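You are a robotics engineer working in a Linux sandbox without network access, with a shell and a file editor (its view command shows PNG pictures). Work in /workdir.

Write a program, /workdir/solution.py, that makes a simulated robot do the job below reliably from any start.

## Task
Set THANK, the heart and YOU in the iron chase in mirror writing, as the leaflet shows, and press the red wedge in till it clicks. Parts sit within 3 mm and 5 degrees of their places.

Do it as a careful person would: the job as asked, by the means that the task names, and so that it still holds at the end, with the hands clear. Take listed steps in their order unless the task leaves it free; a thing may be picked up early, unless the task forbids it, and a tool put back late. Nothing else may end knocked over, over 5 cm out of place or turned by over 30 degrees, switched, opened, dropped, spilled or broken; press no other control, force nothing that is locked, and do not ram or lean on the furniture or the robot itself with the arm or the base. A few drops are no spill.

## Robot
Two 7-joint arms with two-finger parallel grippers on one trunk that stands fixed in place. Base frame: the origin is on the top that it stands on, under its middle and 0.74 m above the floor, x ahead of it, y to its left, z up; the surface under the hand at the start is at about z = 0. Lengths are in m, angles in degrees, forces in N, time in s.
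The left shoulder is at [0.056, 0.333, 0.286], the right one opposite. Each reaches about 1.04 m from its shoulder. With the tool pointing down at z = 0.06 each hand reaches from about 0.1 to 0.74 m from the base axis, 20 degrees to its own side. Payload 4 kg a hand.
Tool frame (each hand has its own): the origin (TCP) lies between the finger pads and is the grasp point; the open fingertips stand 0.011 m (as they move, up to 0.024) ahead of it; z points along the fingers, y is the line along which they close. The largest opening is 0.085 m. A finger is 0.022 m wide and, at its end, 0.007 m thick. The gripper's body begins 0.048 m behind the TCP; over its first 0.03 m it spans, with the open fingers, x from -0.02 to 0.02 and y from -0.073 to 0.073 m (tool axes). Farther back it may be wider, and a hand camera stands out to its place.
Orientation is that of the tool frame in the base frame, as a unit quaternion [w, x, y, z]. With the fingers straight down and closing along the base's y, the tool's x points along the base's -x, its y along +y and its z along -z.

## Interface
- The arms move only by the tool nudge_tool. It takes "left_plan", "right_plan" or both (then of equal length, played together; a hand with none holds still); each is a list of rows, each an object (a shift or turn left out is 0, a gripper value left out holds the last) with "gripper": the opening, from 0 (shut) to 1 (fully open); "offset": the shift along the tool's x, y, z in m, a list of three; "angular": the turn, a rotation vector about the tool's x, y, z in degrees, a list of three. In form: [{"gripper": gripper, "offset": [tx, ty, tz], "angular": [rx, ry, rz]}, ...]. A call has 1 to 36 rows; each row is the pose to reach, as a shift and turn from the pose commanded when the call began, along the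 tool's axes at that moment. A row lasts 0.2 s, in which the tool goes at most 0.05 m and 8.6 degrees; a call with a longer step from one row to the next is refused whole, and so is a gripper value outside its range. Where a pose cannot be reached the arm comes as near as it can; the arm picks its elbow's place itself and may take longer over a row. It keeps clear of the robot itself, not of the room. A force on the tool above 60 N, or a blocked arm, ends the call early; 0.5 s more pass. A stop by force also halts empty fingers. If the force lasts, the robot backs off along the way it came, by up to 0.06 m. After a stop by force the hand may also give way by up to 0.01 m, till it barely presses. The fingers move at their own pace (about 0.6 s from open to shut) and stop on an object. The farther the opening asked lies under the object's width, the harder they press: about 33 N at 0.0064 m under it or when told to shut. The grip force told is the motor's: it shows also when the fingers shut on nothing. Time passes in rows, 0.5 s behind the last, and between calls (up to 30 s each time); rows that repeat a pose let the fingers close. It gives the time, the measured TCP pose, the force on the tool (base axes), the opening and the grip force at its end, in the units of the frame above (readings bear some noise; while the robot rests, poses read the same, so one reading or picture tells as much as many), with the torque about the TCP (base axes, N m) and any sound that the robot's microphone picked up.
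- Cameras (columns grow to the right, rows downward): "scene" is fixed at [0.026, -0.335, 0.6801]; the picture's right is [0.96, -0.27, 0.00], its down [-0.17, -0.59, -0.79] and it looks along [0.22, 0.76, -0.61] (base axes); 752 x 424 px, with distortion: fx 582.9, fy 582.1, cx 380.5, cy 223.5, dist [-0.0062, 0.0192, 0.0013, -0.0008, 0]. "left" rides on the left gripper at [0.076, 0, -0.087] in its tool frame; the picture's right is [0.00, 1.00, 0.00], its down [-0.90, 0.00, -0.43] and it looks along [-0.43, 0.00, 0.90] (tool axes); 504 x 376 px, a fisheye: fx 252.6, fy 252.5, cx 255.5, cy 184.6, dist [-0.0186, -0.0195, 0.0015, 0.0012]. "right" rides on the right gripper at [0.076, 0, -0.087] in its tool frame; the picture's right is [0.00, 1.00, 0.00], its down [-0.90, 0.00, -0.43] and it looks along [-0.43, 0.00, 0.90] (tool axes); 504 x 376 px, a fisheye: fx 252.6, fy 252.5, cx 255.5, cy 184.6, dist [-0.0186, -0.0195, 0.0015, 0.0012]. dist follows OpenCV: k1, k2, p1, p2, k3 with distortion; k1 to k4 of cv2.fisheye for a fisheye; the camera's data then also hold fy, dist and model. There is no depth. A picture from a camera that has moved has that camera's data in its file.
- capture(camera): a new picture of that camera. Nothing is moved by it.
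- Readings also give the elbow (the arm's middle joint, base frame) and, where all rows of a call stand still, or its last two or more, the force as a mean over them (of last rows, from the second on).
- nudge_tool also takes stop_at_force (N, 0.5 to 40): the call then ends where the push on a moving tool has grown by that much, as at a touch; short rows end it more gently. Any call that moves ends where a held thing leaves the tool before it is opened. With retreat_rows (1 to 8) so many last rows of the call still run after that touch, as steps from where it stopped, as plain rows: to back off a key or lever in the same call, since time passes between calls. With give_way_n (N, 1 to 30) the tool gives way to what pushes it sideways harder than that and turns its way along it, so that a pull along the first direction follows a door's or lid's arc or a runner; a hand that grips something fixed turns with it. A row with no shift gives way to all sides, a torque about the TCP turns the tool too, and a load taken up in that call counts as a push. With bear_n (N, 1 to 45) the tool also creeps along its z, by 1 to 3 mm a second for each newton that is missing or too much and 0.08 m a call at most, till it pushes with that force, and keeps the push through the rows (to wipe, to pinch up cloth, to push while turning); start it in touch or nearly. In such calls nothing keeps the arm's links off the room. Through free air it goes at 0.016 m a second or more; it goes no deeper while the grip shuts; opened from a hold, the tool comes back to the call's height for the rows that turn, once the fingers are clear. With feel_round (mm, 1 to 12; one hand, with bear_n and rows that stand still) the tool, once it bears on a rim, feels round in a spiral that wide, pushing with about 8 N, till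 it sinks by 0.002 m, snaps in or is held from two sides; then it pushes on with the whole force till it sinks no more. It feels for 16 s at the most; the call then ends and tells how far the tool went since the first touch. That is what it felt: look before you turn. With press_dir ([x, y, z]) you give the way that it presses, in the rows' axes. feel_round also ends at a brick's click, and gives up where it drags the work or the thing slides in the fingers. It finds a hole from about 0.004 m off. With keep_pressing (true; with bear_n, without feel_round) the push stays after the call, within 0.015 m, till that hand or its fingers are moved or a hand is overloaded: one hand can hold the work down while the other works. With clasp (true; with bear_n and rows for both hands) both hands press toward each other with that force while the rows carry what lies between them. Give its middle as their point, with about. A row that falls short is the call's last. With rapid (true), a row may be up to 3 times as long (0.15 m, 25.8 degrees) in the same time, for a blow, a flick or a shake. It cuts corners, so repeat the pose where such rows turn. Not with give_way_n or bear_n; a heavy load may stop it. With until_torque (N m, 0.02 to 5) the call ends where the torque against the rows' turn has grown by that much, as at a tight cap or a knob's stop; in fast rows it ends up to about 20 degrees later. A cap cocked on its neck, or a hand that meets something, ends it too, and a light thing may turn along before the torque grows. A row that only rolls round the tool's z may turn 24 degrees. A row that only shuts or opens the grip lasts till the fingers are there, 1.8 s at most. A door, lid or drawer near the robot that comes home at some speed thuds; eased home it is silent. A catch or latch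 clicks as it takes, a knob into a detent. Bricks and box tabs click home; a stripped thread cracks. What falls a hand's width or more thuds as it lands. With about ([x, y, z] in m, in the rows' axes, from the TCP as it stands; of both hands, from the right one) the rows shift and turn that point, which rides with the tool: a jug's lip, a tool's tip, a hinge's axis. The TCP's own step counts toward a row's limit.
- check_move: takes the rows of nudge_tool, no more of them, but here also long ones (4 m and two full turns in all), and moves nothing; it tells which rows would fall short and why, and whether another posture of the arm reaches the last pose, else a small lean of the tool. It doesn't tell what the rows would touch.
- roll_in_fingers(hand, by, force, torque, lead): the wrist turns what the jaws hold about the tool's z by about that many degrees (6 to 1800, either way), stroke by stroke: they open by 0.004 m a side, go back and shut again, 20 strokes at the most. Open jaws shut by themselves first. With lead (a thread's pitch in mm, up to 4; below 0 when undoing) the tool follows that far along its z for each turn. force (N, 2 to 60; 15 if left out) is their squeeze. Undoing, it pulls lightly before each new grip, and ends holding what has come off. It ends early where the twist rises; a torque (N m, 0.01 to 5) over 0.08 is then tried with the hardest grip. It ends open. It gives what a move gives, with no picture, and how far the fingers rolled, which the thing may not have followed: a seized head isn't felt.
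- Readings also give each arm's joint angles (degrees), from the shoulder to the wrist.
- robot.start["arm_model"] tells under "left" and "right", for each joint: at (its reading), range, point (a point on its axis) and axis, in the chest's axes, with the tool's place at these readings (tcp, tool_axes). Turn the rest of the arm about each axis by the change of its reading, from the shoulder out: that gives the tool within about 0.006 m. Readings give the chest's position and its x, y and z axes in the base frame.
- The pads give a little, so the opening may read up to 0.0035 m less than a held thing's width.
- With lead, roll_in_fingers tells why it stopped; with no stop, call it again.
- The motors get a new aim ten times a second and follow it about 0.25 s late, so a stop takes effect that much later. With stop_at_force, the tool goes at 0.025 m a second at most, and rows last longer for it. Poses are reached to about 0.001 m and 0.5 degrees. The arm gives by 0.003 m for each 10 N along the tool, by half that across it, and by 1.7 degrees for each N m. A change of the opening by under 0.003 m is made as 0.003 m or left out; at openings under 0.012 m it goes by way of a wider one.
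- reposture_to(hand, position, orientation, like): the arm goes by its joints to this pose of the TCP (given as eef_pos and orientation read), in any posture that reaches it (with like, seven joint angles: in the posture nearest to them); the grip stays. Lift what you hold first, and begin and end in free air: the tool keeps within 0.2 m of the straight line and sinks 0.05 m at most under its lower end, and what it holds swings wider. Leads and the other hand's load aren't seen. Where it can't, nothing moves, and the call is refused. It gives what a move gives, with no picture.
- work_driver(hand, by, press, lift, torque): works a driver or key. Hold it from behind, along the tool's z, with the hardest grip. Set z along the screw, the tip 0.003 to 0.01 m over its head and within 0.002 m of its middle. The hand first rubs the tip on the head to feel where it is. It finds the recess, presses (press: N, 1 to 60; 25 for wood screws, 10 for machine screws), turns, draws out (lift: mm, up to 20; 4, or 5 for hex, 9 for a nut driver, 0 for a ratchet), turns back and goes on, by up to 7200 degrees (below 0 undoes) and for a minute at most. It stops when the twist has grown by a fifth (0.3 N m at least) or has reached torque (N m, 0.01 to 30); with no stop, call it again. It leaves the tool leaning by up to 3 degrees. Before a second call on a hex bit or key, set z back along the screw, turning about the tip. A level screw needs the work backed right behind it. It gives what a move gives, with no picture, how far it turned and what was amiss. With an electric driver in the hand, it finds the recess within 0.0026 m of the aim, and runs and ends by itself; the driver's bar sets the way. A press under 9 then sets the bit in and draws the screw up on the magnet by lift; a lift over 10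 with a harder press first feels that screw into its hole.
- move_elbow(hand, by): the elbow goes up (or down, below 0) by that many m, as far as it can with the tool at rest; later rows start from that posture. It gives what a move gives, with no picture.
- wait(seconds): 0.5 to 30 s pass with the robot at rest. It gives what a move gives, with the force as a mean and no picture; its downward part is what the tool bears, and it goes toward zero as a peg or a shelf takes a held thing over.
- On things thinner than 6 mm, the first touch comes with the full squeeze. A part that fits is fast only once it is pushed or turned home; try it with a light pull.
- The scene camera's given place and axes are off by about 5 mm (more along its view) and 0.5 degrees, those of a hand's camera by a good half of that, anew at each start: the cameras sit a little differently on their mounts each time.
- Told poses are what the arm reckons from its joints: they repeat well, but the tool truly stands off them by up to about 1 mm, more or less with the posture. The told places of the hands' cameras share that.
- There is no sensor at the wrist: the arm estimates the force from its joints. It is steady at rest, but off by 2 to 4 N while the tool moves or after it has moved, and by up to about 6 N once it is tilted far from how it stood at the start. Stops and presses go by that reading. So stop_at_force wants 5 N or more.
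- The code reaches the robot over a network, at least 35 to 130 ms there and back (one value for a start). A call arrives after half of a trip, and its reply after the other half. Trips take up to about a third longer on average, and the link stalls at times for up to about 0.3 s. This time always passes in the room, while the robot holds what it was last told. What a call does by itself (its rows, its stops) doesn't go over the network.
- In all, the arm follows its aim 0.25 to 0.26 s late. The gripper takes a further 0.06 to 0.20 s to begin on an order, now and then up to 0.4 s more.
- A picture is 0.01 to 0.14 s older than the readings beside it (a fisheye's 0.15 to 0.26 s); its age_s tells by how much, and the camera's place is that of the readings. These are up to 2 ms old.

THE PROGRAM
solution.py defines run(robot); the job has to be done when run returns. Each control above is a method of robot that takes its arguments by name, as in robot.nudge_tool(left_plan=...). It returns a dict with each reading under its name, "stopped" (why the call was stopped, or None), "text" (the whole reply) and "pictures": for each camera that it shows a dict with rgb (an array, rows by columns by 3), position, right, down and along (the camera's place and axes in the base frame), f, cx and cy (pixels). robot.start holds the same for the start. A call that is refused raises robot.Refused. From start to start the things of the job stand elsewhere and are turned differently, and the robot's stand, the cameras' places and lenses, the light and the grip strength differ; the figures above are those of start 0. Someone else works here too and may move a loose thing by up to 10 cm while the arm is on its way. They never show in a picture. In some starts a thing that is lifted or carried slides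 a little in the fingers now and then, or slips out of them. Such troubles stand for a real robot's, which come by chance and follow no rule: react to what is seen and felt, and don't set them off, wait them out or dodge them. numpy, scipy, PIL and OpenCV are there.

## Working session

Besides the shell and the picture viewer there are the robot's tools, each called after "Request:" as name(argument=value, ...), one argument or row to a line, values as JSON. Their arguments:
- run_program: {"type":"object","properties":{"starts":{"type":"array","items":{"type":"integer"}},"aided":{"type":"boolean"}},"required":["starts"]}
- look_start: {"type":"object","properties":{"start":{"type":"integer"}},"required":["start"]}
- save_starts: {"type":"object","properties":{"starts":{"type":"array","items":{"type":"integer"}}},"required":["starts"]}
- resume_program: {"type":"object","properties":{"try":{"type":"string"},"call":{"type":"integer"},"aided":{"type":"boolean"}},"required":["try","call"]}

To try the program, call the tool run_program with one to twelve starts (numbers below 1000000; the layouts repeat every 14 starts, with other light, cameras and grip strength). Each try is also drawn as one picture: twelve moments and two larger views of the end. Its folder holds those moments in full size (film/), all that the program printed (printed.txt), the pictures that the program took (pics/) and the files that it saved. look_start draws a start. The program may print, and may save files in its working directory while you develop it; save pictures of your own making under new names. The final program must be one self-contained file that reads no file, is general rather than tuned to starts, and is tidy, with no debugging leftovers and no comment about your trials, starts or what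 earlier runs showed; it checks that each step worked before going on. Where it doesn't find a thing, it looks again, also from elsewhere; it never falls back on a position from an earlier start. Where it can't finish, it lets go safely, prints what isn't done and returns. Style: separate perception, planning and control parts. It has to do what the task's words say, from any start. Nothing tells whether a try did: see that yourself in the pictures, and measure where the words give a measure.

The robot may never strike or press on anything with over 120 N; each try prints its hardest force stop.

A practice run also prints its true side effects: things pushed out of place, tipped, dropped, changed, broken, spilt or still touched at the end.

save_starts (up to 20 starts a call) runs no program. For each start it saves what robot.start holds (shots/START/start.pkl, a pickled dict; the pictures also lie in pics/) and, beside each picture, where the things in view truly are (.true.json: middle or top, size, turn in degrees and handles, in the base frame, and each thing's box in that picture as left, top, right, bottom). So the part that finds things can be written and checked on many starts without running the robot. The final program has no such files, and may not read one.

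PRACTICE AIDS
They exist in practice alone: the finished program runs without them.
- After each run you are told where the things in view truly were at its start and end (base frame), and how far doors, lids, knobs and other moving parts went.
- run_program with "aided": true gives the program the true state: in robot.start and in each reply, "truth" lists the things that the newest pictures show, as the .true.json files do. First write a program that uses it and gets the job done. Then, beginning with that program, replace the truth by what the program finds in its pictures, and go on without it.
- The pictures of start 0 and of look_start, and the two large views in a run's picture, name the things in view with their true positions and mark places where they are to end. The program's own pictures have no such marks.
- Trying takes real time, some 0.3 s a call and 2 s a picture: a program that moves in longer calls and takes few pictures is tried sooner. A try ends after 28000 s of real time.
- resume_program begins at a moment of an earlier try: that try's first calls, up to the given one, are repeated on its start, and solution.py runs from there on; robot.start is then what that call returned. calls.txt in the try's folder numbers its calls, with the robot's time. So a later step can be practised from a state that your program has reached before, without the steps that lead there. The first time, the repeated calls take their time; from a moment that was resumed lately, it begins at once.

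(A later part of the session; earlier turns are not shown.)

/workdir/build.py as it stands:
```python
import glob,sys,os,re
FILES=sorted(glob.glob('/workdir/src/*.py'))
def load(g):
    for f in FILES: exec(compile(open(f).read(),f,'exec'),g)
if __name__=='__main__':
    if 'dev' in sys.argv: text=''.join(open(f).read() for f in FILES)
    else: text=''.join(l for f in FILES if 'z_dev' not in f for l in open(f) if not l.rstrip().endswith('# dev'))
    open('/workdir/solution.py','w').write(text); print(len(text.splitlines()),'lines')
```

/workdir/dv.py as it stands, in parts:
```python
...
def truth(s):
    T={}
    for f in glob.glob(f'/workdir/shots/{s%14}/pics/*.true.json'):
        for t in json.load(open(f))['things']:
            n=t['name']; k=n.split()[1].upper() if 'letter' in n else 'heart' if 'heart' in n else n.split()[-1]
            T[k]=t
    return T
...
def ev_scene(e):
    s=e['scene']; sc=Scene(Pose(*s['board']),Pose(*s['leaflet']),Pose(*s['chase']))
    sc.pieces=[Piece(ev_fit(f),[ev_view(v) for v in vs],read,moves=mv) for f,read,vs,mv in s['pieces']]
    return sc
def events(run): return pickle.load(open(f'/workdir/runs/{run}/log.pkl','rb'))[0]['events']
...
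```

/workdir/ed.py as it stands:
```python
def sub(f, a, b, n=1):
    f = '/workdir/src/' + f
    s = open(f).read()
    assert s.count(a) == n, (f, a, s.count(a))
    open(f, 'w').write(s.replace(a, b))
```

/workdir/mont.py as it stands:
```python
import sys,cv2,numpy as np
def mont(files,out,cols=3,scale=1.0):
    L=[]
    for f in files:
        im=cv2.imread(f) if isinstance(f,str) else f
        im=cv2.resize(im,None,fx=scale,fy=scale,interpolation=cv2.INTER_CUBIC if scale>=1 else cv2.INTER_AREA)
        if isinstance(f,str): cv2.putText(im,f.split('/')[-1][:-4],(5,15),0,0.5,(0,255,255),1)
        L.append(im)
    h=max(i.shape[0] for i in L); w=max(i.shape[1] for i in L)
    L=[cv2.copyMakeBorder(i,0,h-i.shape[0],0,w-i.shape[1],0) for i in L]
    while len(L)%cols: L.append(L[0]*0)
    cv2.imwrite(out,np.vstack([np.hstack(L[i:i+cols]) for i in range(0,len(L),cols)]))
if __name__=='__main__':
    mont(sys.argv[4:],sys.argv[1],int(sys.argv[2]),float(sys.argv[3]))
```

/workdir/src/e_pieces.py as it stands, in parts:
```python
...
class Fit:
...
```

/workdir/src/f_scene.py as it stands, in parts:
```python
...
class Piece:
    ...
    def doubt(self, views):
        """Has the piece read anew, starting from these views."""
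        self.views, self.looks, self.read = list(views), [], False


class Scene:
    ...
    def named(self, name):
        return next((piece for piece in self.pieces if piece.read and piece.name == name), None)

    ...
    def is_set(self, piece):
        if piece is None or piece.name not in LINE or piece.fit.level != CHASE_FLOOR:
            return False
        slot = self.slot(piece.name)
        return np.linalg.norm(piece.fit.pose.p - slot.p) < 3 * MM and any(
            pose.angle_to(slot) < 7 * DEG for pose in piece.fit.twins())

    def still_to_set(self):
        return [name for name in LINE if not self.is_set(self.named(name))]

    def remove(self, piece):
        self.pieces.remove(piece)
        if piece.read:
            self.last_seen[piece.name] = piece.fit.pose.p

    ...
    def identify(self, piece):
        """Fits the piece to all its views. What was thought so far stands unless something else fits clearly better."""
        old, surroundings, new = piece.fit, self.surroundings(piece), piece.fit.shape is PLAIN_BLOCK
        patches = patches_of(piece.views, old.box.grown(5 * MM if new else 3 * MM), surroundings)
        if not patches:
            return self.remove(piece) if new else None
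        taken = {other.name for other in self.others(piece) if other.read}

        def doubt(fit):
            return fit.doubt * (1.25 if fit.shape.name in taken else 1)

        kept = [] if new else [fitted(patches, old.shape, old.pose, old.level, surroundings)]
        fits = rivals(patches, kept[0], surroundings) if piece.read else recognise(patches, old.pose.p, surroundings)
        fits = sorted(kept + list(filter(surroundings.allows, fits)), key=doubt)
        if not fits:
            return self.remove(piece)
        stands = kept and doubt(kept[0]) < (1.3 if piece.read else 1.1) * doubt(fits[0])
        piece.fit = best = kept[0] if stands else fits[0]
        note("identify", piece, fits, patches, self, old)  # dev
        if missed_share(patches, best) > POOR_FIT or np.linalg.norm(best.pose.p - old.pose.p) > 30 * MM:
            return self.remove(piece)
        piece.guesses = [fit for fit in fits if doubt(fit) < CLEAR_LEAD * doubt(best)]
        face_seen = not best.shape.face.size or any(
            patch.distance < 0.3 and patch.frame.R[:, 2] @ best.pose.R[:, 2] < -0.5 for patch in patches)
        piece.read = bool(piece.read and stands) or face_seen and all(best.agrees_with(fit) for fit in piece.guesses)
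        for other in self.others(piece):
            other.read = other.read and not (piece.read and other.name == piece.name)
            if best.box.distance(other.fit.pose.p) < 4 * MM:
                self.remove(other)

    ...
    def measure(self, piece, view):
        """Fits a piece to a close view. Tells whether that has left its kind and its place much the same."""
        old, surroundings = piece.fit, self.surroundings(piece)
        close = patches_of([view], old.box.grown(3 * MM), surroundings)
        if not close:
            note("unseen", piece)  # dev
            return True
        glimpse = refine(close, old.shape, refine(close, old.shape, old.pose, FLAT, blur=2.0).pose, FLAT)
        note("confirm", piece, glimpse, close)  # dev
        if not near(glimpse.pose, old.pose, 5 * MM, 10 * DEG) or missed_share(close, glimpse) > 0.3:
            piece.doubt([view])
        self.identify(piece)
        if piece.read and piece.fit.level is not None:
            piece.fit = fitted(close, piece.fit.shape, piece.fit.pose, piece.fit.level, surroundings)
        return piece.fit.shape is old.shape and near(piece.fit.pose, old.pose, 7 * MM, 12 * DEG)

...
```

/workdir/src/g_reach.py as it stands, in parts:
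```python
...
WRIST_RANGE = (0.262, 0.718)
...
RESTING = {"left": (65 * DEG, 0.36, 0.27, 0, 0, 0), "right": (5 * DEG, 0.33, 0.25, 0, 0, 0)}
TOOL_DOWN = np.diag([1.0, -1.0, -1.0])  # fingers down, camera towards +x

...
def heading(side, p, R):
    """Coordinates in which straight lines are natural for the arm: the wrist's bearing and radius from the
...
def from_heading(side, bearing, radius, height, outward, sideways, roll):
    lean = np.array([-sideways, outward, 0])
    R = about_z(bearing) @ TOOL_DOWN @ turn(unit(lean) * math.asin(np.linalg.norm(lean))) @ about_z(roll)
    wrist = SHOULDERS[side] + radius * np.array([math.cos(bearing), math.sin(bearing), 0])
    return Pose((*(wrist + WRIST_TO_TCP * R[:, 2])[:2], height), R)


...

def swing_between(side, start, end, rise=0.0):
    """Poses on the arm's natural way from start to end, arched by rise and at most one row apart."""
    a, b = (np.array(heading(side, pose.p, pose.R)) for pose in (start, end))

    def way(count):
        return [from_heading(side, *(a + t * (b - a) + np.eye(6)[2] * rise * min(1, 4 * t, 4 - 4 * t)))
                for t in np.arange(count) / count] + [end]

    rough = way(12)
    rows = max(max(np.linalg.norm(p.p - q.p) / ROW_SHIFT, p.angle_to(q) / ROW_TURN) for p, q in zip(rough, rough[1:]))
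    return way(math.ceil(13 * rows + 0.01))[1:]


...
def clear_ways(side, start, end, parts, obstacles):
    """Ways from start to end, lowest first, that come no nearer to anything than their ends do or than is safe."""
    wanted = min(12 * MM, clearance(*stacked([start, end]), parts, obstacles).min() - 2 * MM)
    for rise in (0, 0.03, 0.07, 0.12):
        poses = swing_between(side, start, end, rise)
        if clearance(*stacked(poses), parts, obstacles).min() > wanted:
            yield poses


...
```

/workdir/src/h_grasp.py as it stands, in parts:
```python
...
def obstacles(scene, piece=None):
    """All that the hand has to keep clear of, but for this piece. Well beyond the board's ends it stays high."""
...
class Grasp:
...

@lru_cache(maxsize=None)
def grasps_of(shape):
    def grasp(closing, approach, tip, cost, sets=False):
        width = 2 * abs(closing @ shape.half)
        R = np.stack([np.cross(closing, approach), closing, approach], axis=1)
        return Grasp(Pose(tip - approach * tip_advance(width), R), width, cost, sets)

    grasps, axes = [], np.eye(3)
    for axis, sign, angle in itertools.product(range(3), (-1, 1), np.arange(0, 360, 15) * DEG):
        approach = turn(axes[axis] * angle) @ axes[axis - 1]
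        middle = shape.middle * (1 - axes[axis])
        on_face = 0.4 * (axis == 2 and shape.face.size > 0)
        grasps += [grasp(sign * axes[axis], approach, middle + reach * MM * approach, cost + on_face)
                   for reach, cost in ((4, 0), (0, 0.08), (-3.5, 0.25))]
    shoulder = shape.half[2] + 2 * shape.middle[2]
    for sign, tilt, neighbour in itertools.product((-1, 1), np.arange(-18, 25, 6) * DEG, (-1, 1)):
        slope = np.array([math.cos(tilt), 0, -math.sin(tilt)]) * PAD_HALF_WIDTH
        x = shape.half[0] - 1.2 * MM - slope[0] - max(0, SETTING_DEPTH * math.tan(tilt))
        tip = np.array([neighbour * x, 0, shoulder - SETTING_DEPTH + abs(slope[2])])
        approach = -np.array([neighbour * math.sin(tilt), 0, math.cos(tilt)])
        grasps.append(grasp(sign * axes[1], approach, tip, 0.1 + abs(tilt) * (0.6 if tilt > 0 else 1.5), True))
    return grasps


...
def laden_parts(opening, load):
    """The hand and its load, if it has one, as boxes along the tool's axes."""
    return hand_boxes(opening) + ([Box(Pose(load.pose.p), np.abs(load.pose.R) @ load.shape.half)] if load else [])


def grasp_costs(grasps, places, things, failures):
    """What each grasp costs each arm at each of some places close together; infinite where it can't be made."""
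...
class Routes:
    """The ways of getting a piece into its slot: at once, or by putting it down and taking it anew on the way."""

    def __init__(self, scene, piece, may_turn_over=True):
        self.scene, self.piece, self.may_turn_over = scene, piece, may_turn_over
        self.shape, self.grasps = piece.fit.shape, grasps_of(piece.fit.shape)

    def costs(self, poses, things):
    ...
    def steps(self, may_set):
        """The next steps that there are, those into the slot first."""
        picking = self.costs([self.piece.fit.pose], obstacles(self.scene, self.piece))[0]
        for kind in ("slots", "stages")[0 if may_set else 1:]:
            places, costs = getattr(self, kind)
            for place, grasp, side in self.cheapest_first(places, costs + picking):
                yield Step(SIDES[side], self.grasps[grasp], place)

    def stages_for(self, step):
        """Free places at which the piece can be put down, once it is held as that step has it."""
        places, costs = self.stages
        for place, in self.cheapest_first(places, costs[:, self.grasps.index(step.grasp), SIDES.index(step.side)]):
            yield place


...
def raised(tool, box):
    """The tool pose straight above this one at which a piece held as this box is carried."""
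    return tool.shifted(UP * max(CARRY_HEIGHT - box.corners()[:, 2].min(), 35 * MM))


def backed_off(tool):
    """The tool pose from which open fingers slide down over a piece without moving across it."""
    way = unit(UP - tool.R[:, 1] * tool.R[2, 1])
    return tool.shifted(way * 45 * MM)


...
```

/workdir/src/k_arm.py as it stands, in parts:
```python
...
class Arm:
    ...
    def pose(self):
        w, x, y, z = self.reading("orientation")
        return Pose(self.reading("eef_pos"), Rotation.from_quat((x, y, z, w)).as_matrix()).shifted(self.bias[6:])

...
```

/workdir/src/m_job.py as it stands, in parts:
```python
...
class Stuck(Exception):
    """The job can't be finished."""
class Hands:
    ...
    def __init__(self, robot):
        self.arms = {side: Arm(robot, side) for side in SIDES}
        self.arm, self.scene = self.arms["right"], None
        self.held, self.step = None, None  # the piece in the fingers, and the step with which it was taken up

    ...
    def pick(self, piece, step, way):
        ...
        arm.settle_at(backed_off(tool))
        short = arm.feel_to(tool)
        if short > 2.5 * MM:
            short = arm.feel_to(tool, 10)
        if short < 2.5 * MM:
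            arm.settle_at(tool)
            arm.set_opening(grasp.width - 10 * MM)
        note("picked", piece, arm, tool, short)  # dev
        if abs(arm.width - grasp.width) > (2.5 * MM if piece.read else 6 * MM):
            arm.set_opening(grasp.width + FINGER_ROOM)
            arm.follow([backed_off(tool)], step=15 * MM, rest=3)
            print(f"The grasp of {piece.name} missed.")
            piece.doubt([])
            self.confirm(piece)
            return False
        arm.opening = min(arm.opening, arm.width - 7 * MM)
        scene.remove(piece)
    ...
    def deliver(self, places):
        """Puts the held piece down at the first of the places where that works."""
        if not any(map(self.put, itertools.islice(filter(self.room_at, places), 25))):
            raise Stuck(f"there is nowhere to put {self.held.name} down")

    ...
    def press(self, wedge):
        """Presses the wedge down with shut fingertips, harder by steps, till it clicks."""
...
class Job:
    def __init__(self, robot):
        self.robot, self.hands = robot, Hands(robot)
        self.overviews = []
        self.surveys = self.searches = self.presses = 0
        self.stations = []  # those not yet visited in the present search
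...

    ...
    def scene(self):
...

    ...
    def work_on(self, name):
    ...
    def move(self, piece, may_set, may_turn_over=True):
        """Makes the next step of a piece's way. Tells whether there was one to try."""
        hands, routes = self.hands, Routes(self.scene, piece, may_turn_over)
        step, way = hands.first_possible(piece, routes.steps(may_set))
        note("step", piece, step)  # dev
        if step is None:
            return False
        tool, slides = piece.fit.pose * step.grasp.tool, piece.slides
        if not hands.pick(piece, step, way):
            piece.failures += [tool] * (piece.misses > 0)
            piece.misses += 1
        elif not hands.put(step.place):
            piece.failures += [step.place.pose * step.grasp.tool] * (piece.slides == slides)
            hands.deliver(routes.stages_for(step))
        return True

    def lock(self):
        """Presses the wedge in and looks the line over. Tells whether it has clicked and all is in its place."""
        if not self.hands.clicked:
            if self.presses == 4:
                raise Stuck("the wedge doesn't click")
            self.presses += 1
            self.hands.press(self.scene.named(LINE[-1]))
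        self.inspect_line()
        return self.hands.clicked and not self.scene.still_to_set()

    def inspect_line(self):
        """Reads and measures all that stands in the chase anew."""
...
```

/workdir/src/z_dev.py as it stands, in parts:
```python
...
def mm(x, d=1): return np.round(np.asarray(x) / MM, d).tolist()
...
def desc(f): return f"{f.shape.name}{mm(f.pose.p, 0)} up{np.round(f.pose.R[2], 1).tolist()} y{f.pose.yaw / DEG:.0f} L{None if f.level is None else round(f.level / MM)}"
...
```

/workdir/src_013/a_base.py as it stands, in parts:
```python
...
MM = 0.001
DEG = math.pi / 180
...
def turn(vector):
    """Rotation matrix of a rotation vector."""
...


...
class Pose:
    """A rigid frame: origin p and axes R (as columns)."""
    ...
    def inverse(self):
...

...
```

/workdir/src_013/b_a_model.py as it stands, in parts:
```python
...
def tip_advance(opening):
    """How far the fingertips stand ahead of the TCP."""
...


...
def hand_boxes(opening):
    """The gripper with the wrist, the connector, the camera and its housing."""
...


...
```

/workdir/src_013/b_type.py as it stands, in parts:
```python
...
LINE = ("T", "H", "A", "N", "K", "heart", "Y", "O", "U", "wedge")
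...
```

```bash
cd /workdir; export OMP_NUM_THREADS=1 OPENBLAS_NUM_THREADS=1; python3 - <<'E'
from dv import *
for s in range(14):
    T=truth(s); b=np.array([v['centre'] for k,v in T.items() if 'board' in v['name'] or 'mat' in v['name']] or [[0,0,0]])[0]
    print(s,b,' '.join(f"{k}{mm(T[k]['centre'],0)}t{T[k].get('tilt',0)}" for k in ('S','E') if k in T), sorted(set(T)-set(LINE)-{'S','E'}))
E
```

```text
0 [0.28 0.3  0.01] S[326.0, 115.0, 21.0]t0 E[261.0, 555.0, 21.0]t0 ['board', 'chase', 'leaflet', 't-shirt']
1 [0.28 0.2  0.01] S[326.0, 15.0, 21.0]t0 E[261.0, 455.0, 21.0]t0 ['board', 'chase', 'leaflet', 'pebble']
2 [0 0 0] S[326.0, 115.0, 21.0]t0 E[261.0, 555.0, 21.0]t0 ['crystal', 'leaflet', 'pebble']
3 [0.28 0.3  0.01] S[326.0, 115.0, 21.0]t0 E[261.0, 555.0, 21.0]t0 ['board', 'chase', 'crystal', 'leaflet']
4 [0.28 0.3  0.01] S[326.0, 115.0, 21.0]t0 E[261.0, 555.0, 21.0]t0 ['board', 'chase', 'leaflet', 't-shirt']
5 [0.28 0.3  0.01] S[326.0, 115.0, 21.0]t0 E[261.0, 555.0, 21.0]t0 ['board', 'chase', 'crystal', 'leaflet']
6 [0.28 0.3  0.01] S[326.0, 115.0, 21.0]t0 E[261.0, 555.0, 21.0]t0 ['board', 'chase', 'leaflet', 't-shirt']
7 [0 0 0] S[326.0, 15.0, 21.0]t0 E[261.0, 455.0, 21.0]t0 ['leaflet', 'pebble']
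8 [0 0 0] S[326.0, 15.0, 21.0]t0 E[261.0, 455.0, 21.0]t0 ['crystal', 'leaflet', 'pebble']
9 [0 0 0] S[326.0, 115.0, 21.0]t0 E[261.0, 555.0, 21.0]t0 ['crystal', 'leaflet', 'pebble']
10 [0.28 0.3  0.01] S[326.0, 115.0, 21.0]t0 E[261.0, 555.0, 21.0]t0 ['board', 'chase', 'leaflet', 't-shirt']
11 [0.28 0.3  0.01] S[326.0, 115.0, 21.0]t0 E[261.0, 555.0, 21.0]t0 ['board', 'chase', 'leaflet', 't-shirt']
12 [0 0 0] S[326.0, 115.0, 21.0]t0 E[261.0, 555.0, 21.0]t0 ['crystal', 'leaflet', 'pebble']
13 [0.28 0.3  0.01] S[326.0, 115.0, 21.0]t0 E[261.0, 555.0, 21.0]t0 ['board', 'chase', 'crystal', 'leaflet']
```

```bash
cd /workdir; cat ed.py; cat > e1.py <<'E'
from ed import sub
sub('h_grasp.py','''@lru_cache(maxsize=None)
def grasps_of(shape):
    def grasp(closing, approach, tip, cost, sets=False):
        width = 2 * abs(closing @ shape.half)
        R = np.stack([np.cross(closing, approach), closing, approach], axis=1)
        return Grasp(Pose(tip - approach * tip_advance(width), R), width, cost, sets)

    grasps, axes = [], np.eye(3)
    for axis, sign, angle in itertools.product(range(3), (-1, 1), np.arange(0, 360, 15) * DEG):
        approach = turn(axes[axis] * angle) @ axes[axis - 1]
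        middle = shape.middle * (1 - axes[axis])
        on_face = 0.4 * (axis == 2 and shape.face.size > 0)
        grasps += [grasp(sign * axes[axis], approach, middle + reach * MM * approach, cost + on_face)
                   for reach, cost in ((4, 0), (0, 0.08), (-3.5, 0.25))]
    shoulder = shape.half[2] + 2 * shape.middle[2]
''','''def grasp_of(shape, closing, approach, tip, cost, sets=False):
    width = round(2 * np.abs(closing) @ shape.half, 4)
    R = np.stack([np.cross(closing, approach), closing, approach], axis=1)
    return Grasp(Pose(tip - approach * tip_advance(width), R), width, cost, sets)


def grasps_round(shape, axes, degrees_apart, extra_cost):
    """Grasps that close along one of the three axes, from all round it and to three depths."""
    for axis, sign, angle in itertools.product(range(3), (-1, 1), np.arange(0, 360, degrees_apart) * DEG):
        approach = turn(axes[axis] * angle) @ axes[axis - 1]
        middle, on_face = shape.middle * (axis != 2), 0.4 * (axis == 2 and shape.face.size > 0)
        for reach, cost in ((4 * MM, 0), (0, 0.08), (-3.5 * MM, 0.25)):
            yield grasp_of(shape, sign * axes[axis], approach, middle + reach * approach, cost + on_face + extra_cost)


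@lru_cache(maxsize=None)
def grasps_of(shape):
    """The usual grasps of a shape, with those that leave room for the rim and the neighbour in the chase."""
    grasps, shoulder = list(grasps_round(shape, np.eye(3), 15, 0)), shape.half[2] + 2 * shape.middle[2]
''')
sub('h_grasp.py','''        grasps.append(grasp(sign * axes[1], approach, tip, 0.1 + abs(tilt) * (0.6 if tilt > 0 else 1.5), True))
    return grasps
''','''        cost = 0.1 + abs(tilt) * (0.6 if tilt > 0 else 1.5)
        grasps.append(grasp_of(shape, np.array([0, sign, 0]), approach, tip, cost, sets=True))
    return grasps


def tight_grasps(scene, piece):
    """For a piece in a tight spot, the best of more finely spaced grasps, of which some close a little askew."""
    grasps = [grasp for skew, cost in ((0, 0.3), (-14 * DEG, 1), (14 * DEG, 1))
              for grasp in grasps_round(piece.fit.shape, turn(piece.fit.pose.R[2] * skew), 5, cost)]
    costs = grasp_costs(grasps, [piece.fit.pose], obstacles(scene, piece), piece.failures)[0].min(axis=1)
    return [grasps[index] for index in np.argsort(costs)[:30]]
''')
sub('h_grasp.py','''        self.shape, self.grasps = piece.fit.shape, grasps_of(piece.fit.shape)
''','''        self.shape, self.grasps = piece.fit.shape, grasps_of(piece.fit.shape) + tight_grasps(scene, piece)
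''')
sub('g_reach.py','''def swing_between(side, start, end, rise=0.0):
    """Poses on the arm's natural way from start to end, arched by rise and at most one row apart."""
    a, b = (np.array(heading(side, pose.p, pose.R)) for pose in (start, end))

    def way(count):
        return [from_heading(side, *(a + t * (b - a) + np.eye(6)[2] * rise * min(1, 4 * t, 4 - 4 * t)))
                for t in np.arange(count) / count] + [end]
''','''def swing_between(side, start, end, rise=0.0, tuck=0.0):
    """Poses at most one row apart on the arm's natural way from start to end, arched by rise and drawn in by tuck."""
    a, b = (np.array(heading(side, pose.p, pose.R)) for pose in (start, end))

    def at(t):
        bearing, radius, height, *lean_and_roll = a + t * (b - a)
        arch = min(1, 4 * t, 4 - 4 * t)
        radius -= arch * np.clip(radius - WRIST_RANGE[0] - 20 * MM, 0, tuck)
        return from_heading(side, bearing, radius, height + arch * rise, *lean_and_roll)

    def way(count):
        return [at(t) for t in np.arange(count) / count] + [end]
''')
sub('g_reach.py','''    for rise in (0, 0.03, 0.07, 0.12):
        poses = swing_between(side, start, end, rise)
''','''    for rise, tuck in DETOURS:
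        poses = swing_between(side, start, end, rise, tuck)
''')
sub('g_reach.py','''TOOL_DOWN =''','''DETOURS = ((0, 0), (0.03, 0), (0.07, 0), (0.12, 0), (0.05, 0.1), (0.1, 0.25), (0.2, 0.25))
TOOL_DOWN =''')
sub('g_reach.py','''from start to end, lowest first,''','''from start to end, shortest first,''')
sub('m_job.py','''        if abs(arm.width - grasp.width) > (2.5 * MM if piece.read else 6 * MM):''','''        if abs(arm.width - grasp.width) > (2.5 * MM if piece.read and grasp.sets else 7 * MM):''')
E
python3 e1.py; grep -n "stages_for\|\.index(step" src/*.py
```

```text
def sub(f, a, b, n=1):
    f = '/workdir/src/' + f
    s = open(f).read()
    assert s.count(a) == n, (f, a, s.count(a))
    open(f, 'w').write(s.replace(a, b))
src/h_grasp.py:194:    def stages_for(self, step):
src/h_grasp.py:197:        for place, in self.cheapest_first(places, costs[:, self.grasps.index(step.grasp), SIDES.index(step.side)]):
src/m_job.py:327:            hands.deliver(Routes(scene, hands.held).stages_for(hands.step))
src/m_job.py:457:            hands.deliver(routes.stages_for(step))
```

```bash
cd /workdir; cat > e1.py <<'E'
from ed import sub
sub('h_grasp.py','''    def __init__(self, scene, piece, may_turn_over=True):
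''','''    def __init__(self, scene, piece, more_grasps, may_turn_over=True):
''')
sub('h_grasp.py','grasps_of(piece.fit.shape) + tight_grasps(scene, piece)','grasps_of(piece.fit.shape) + more_grasps')
sub('m_job.py','''            hands.deliver(Routes(scene, hands.held).stages_for(hands.step))
        elif scene.still_to_set():
            self.work_on(scene.still_to_set()[0])
        else:
            return self.lock()
        return False
''','''            hands.deliver(Routes(scene, hands.held, [hands.step.grasp]).stages_for(hands.step))
        elif hands.clicked:
            self.inspect_line()
            if scene.still_to_set():
                raise Stuck("the locked line doesn't look right")
            return True
        elif scene.still_to_set():
            self.work_on(scene.still_to_set()[0])
        else:
            self.lock()
        return False
''')
sub('m_job.py','Routes(self.scene, piece, may_turn_over)','Routes(self.scene, piece, tight_grasps(self.scene, piece), may_turn_over)')
sub('m_job.py','''        """Presses the wedge in and looks the line over. Tells whether it has clicked and all is in its place."""
        if not self.hands.clicked:
            if self.presses == 4:
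                raise Stuck("the wedge doesn't click")
            self.presses += 1
            self.hands.press(self.scene.named(LINE[-1]))
        self.inspect_line()
        return self.hands.clicked and not self.scene.still_to_set()
''','''        """Presses the wedge in. When that has failed twice, takes it out so that it is read and set anew."""
        wedge = self.scene.named(LINE[-1])
        self.presses += 1
        if self.presses > 5:
            raise Stuck("the wedge doesn't click")
        if self.presses == 3 and self.move(wedge, may_set=False):
            wedge.doubt(wedge.views)
            self.proofread = False
        else:
            self.hands.press(wedge)
            if not self.hands.clicked:
                self.inspect_line()
''')
sub('f_scene.py','''    def still_to_set(self):''','''    def blends_in(self, piece):
        """Whether this is the wedge in its slot, which only touch can check: the chase is marked red there."""
        return piece.name == LINE[-1] and piece.read and self.is_set(piece)

    def still_to_set(self):''')
sub('f_scene.py','''        if not patches:
            return self.remove(piece) if new else None''','''        if not patches or self.blends_in(piece):
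            return self.remove(piece) if new else None''')
sub('f_scene.py','''        if not close:
''','''        if not close or self.blends_in(piece):
''')
E
python3 e1.py; export OMP_NUM_THREADS=1 OPENBLAS_NUM_THREADS=1; cat > t4.py <<'E'
from dv import *
ev=events(sys.argv[1]); T=float(sys.argv[2])
e=[e for e in ev if e['t']<T and e['kind']=='identify'][-1]
sc=ev_scene(e); pc=sc.pieces[e['index']]; print(desc(pc.fit))
t0=time.time(); tg=tight_grasps(sc,pc); print(time.time()-t0)
r=Routes(sc,pc,tg,len(sys.argv)>3); S=list(itertools.islice(r.steps(False),60)); print(len(S),time.time()-t0)
for s in S[:8]:
    tool,down=pc.fit.pose*s.grasp.tool,s.place.pose*s.grasp.tool
    parts = laden_parts(s.grasp.width, Fit(pc.fit.shape, s.grasp.tool.inverse()))
    W=list(clear_ways(s.side, raised(tool,pc.fit.box), raised(down, s.place.box), parts, obstacles(sc, pc)))
    rest=from_heading(s.side,*RESTING[s.side])
    W2=list(clear_ways(s.side, rest, backed_off(tool), hand_boxes(0.04), obstacles(sc)))
    print(s.side,s.grasp.width,s.grasp.cost,desc(s.place), np.round(tool.R[:,2],2),[len(w) for w in W],[len(w) for w in W2])
E
python3 t4.py 015_start48 325;python3 t4.py 015_start48 315; python3 t4.py 015_start52 345 1
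```

```text
K[137.0, 381.0, 10.0] up[1.0, 0.0, 0.0] y0 L0
0.12926840782165527
60 1.727283000946045
left 0.028 0.38 K[186.0, 525.0, 20.0] up[1.0, 0.0, 0.0] y0 L9 [-0.57  0.04 -0.82] [17, 17, 17, 17, 17, 17, 24] [11, 11, 14, 18, 15, 16, 25]
left 0.028 0.38 K[306.0, 495.0, 20.0] up[1.0, 0.0, 0.0] y0 L9 [-0.57  0.04 -0.82] [13, 13, 14, 17, 23, 28] [11, 11, 14, 18, 15, 16, 25]
left 0.028 0.38 K[186.0, 435.0, 20.0] up[1.0, 0.0, 0.0] y0 L9 [-0.57  0.04 -0.82] [17, 17, 17, 17, 17, 17, 20] [11, 11, 14, 18, 15, 16, 25]
left 0.028 0.55 K[186.0, 525.0, 20.0] up[1.0, 0.0, 0.0] y0 L9 [-0.57  0.04 -0.82] [17, 17, 17, 17, 17, 17, 24] [11, 11, 13, 18, 15, 16, 25]
left 0.028 0.38 K[186.0, 435.0, 20.0] up[1.0, 0.0, 0.0] y0 L9 [-0.57  0.04 -0.82] [13, 13, 13, 13, 13, 13, 21] [11, 11, 14, 18, 15, 16, 25]
left 0.028 0.55 K[306.0, 495.0, 20.0] up[1.0, 0.0, 0.0] y0 L9 [-0.57  0.04 -0.82] [13, 13, 14, 17, 23, 28] [11, 11, 13, 18, 15, 16, 25]
left 0.028 0.38 K[186.0, 525.0, 20.0] up[1.0, 0.0, 0.0] y0 L9 [-0.57  0.04 -0.82] [13, 13, 13, 14, 16, 19, 26] [11, 11, 14, 18, 15, 16, 25]
left 0.028 0.55 K[186.0, 435.0, 20.0] up[1.0, 0.0, 0.0] y0 L9 [-0.57  0.04 -0.82] [17, 17, 17, 17, 17, 17, 20] [11, 11, 13, 18, 15, 16, 25]
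K[140.0, 380.0, 12.0] up[0.0, 0.0, -1.0] y-6 L0
0.12973403930664062
60 1.7617452144622803
left 0.028 0.38 K[186.0, 525.0, 20.0] up[0.0, 0.0, -1.0] y30 L9 [-0.57  0.06 -0.82] [5, 6, 9, 13, 14, 18, 25] [11, 11, 13, 18, 16, 16, 25]
left 0.028 0.38 K[186.0, 435.0, 20.0] up[0.0, 0.0, -1.0] y30 L9 [-0.57  0.06 -0.82] [5, 5, 8, 12, 10, 13, 21] [11, 11, 13, 18, 16, 16, 25]
left 0.028 0.38 K[186.0, 435.0, 20.0] up[0.0, 0.0, -1.0] y0 L9 [-0.57  0.06 -0.82] [2, 4, 7, 12, 8, 12, 21] [11, 11, 13, 18, 16, 16, 25]
left 0.028 0.38 K[186.0, 345.0, 20.0] up[0.0, 0.0, -1.0] y60 L9 [-0.57  0.06 -0.82] [9, 9, 9, 12, 9, 10, 20] [11, 11, 13, 18, 16, 16, 25]
left 0.028 0.38 K[186.0, 345.0, 20.0] up[0.0, 0.0, -1.0] y0 L9 [-0.57  0.06 -0.82] [2, 4, 7, 12, 7, 11, 20] [11, 11, 13, 18, 16, 16, 25]
left 0.028 0.3 K[186.0, 525.0, 20.0] up[0.0, 0.0, -1.0] y30 L9 [-0.57  0.06 -0.82] [5, 6, 9, 13, 14, 18, 24] [11, 11, 14, 18, 16, 16, 25]
left 0.028 0.3 K[186.0, 435.0, 20.0] up[0.0, 0.0, -1.0] y30 L9 [-0.57  0.06 -0.82] [5, 5, 8, 12, 10, 13, 21] [11, 11, 14, 18, 16, 16, 25]
left 0.028 0.38 K[186.0, 435.0, 20.0] up[0.0, 0.0, -1.0] y30 L9 [-0.64  0.07 -0.77] [5, 5, 8, 12] [12, 12, 14, 18, 16, 16, 25]
Y[442.0, 664.0, 12.0] up[0.0, 0.0, 1.0] y-179 L0
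0.11408638954162598
60 1.6534624099731445
left 0.022 0.0 Y[246.0, 106.0, 20.0] up[0.0, 0.0, 1.0] y-120 L9 [-0.  0. -1.] [33, 37] [21, 21, 21, 21, 21, 29, 35]
left 0.022 0.0 Y[246.0, 106.0, 20.0] up[0.0, 0.0, 1.0] y-90 L9 [-0.  0. -1.] [33, 37] [21, 21, 21, 21, 21, 29, 35]
left 0.022 0.0 Y[246.0, 106.0, 20.0] up[0.0, 0.0, 1.0] y180 L9 [-0.  0. -1.] [33, 37] [21, 21, 21, 21, 21, 29, 35]
left 0.022 0.0 Y[246.0, 106.0, 20.0] up[0.0, 0.0, 1.0] y-60 L9 [-0.  0. -1.] [33, 37] [21, 21, 21, 21, 21, 29, 35]
left 0.022 0.0 Y[246.0, 106.0, 20.0] up[0.0, 0.0, 1.0] y-150 L9 [-0.  0. -1.] [33, 37] [21, 21, 21, 21, 21, 29, 35]
left 0.022 0.0 Y[246.0, 106.0, 20.0] up[0.0, 0.0, 1.0] y150 L9 [-0.  0. -1.] [33, 37] [21, 21, 21, 21, 21, 29, 35]
left 0.022 0.0 Y[201.0, 31.0, 20.0] up[0.0, 0.0, 1.0] y-120 L9 [-0.  0. -1.] [34, 38] [21, 21, 21, 21, 21, 29, 35]
left 0.022 0.0 Y[201.0, 31.0, 20.0] up[0.0, 0.0, 1.0] y-90 L9 [-0.  0. -1.] [34, 38] [21, 21, 21, 21, 21, 29, 35]
```

```bash
cd /workdir; python3 build.py && python3 lint.py; python3 build.py dev
```

```text
2042 lines
undefined set()
unused ['run']
unknown attrs set()
long []
2123 lines
```

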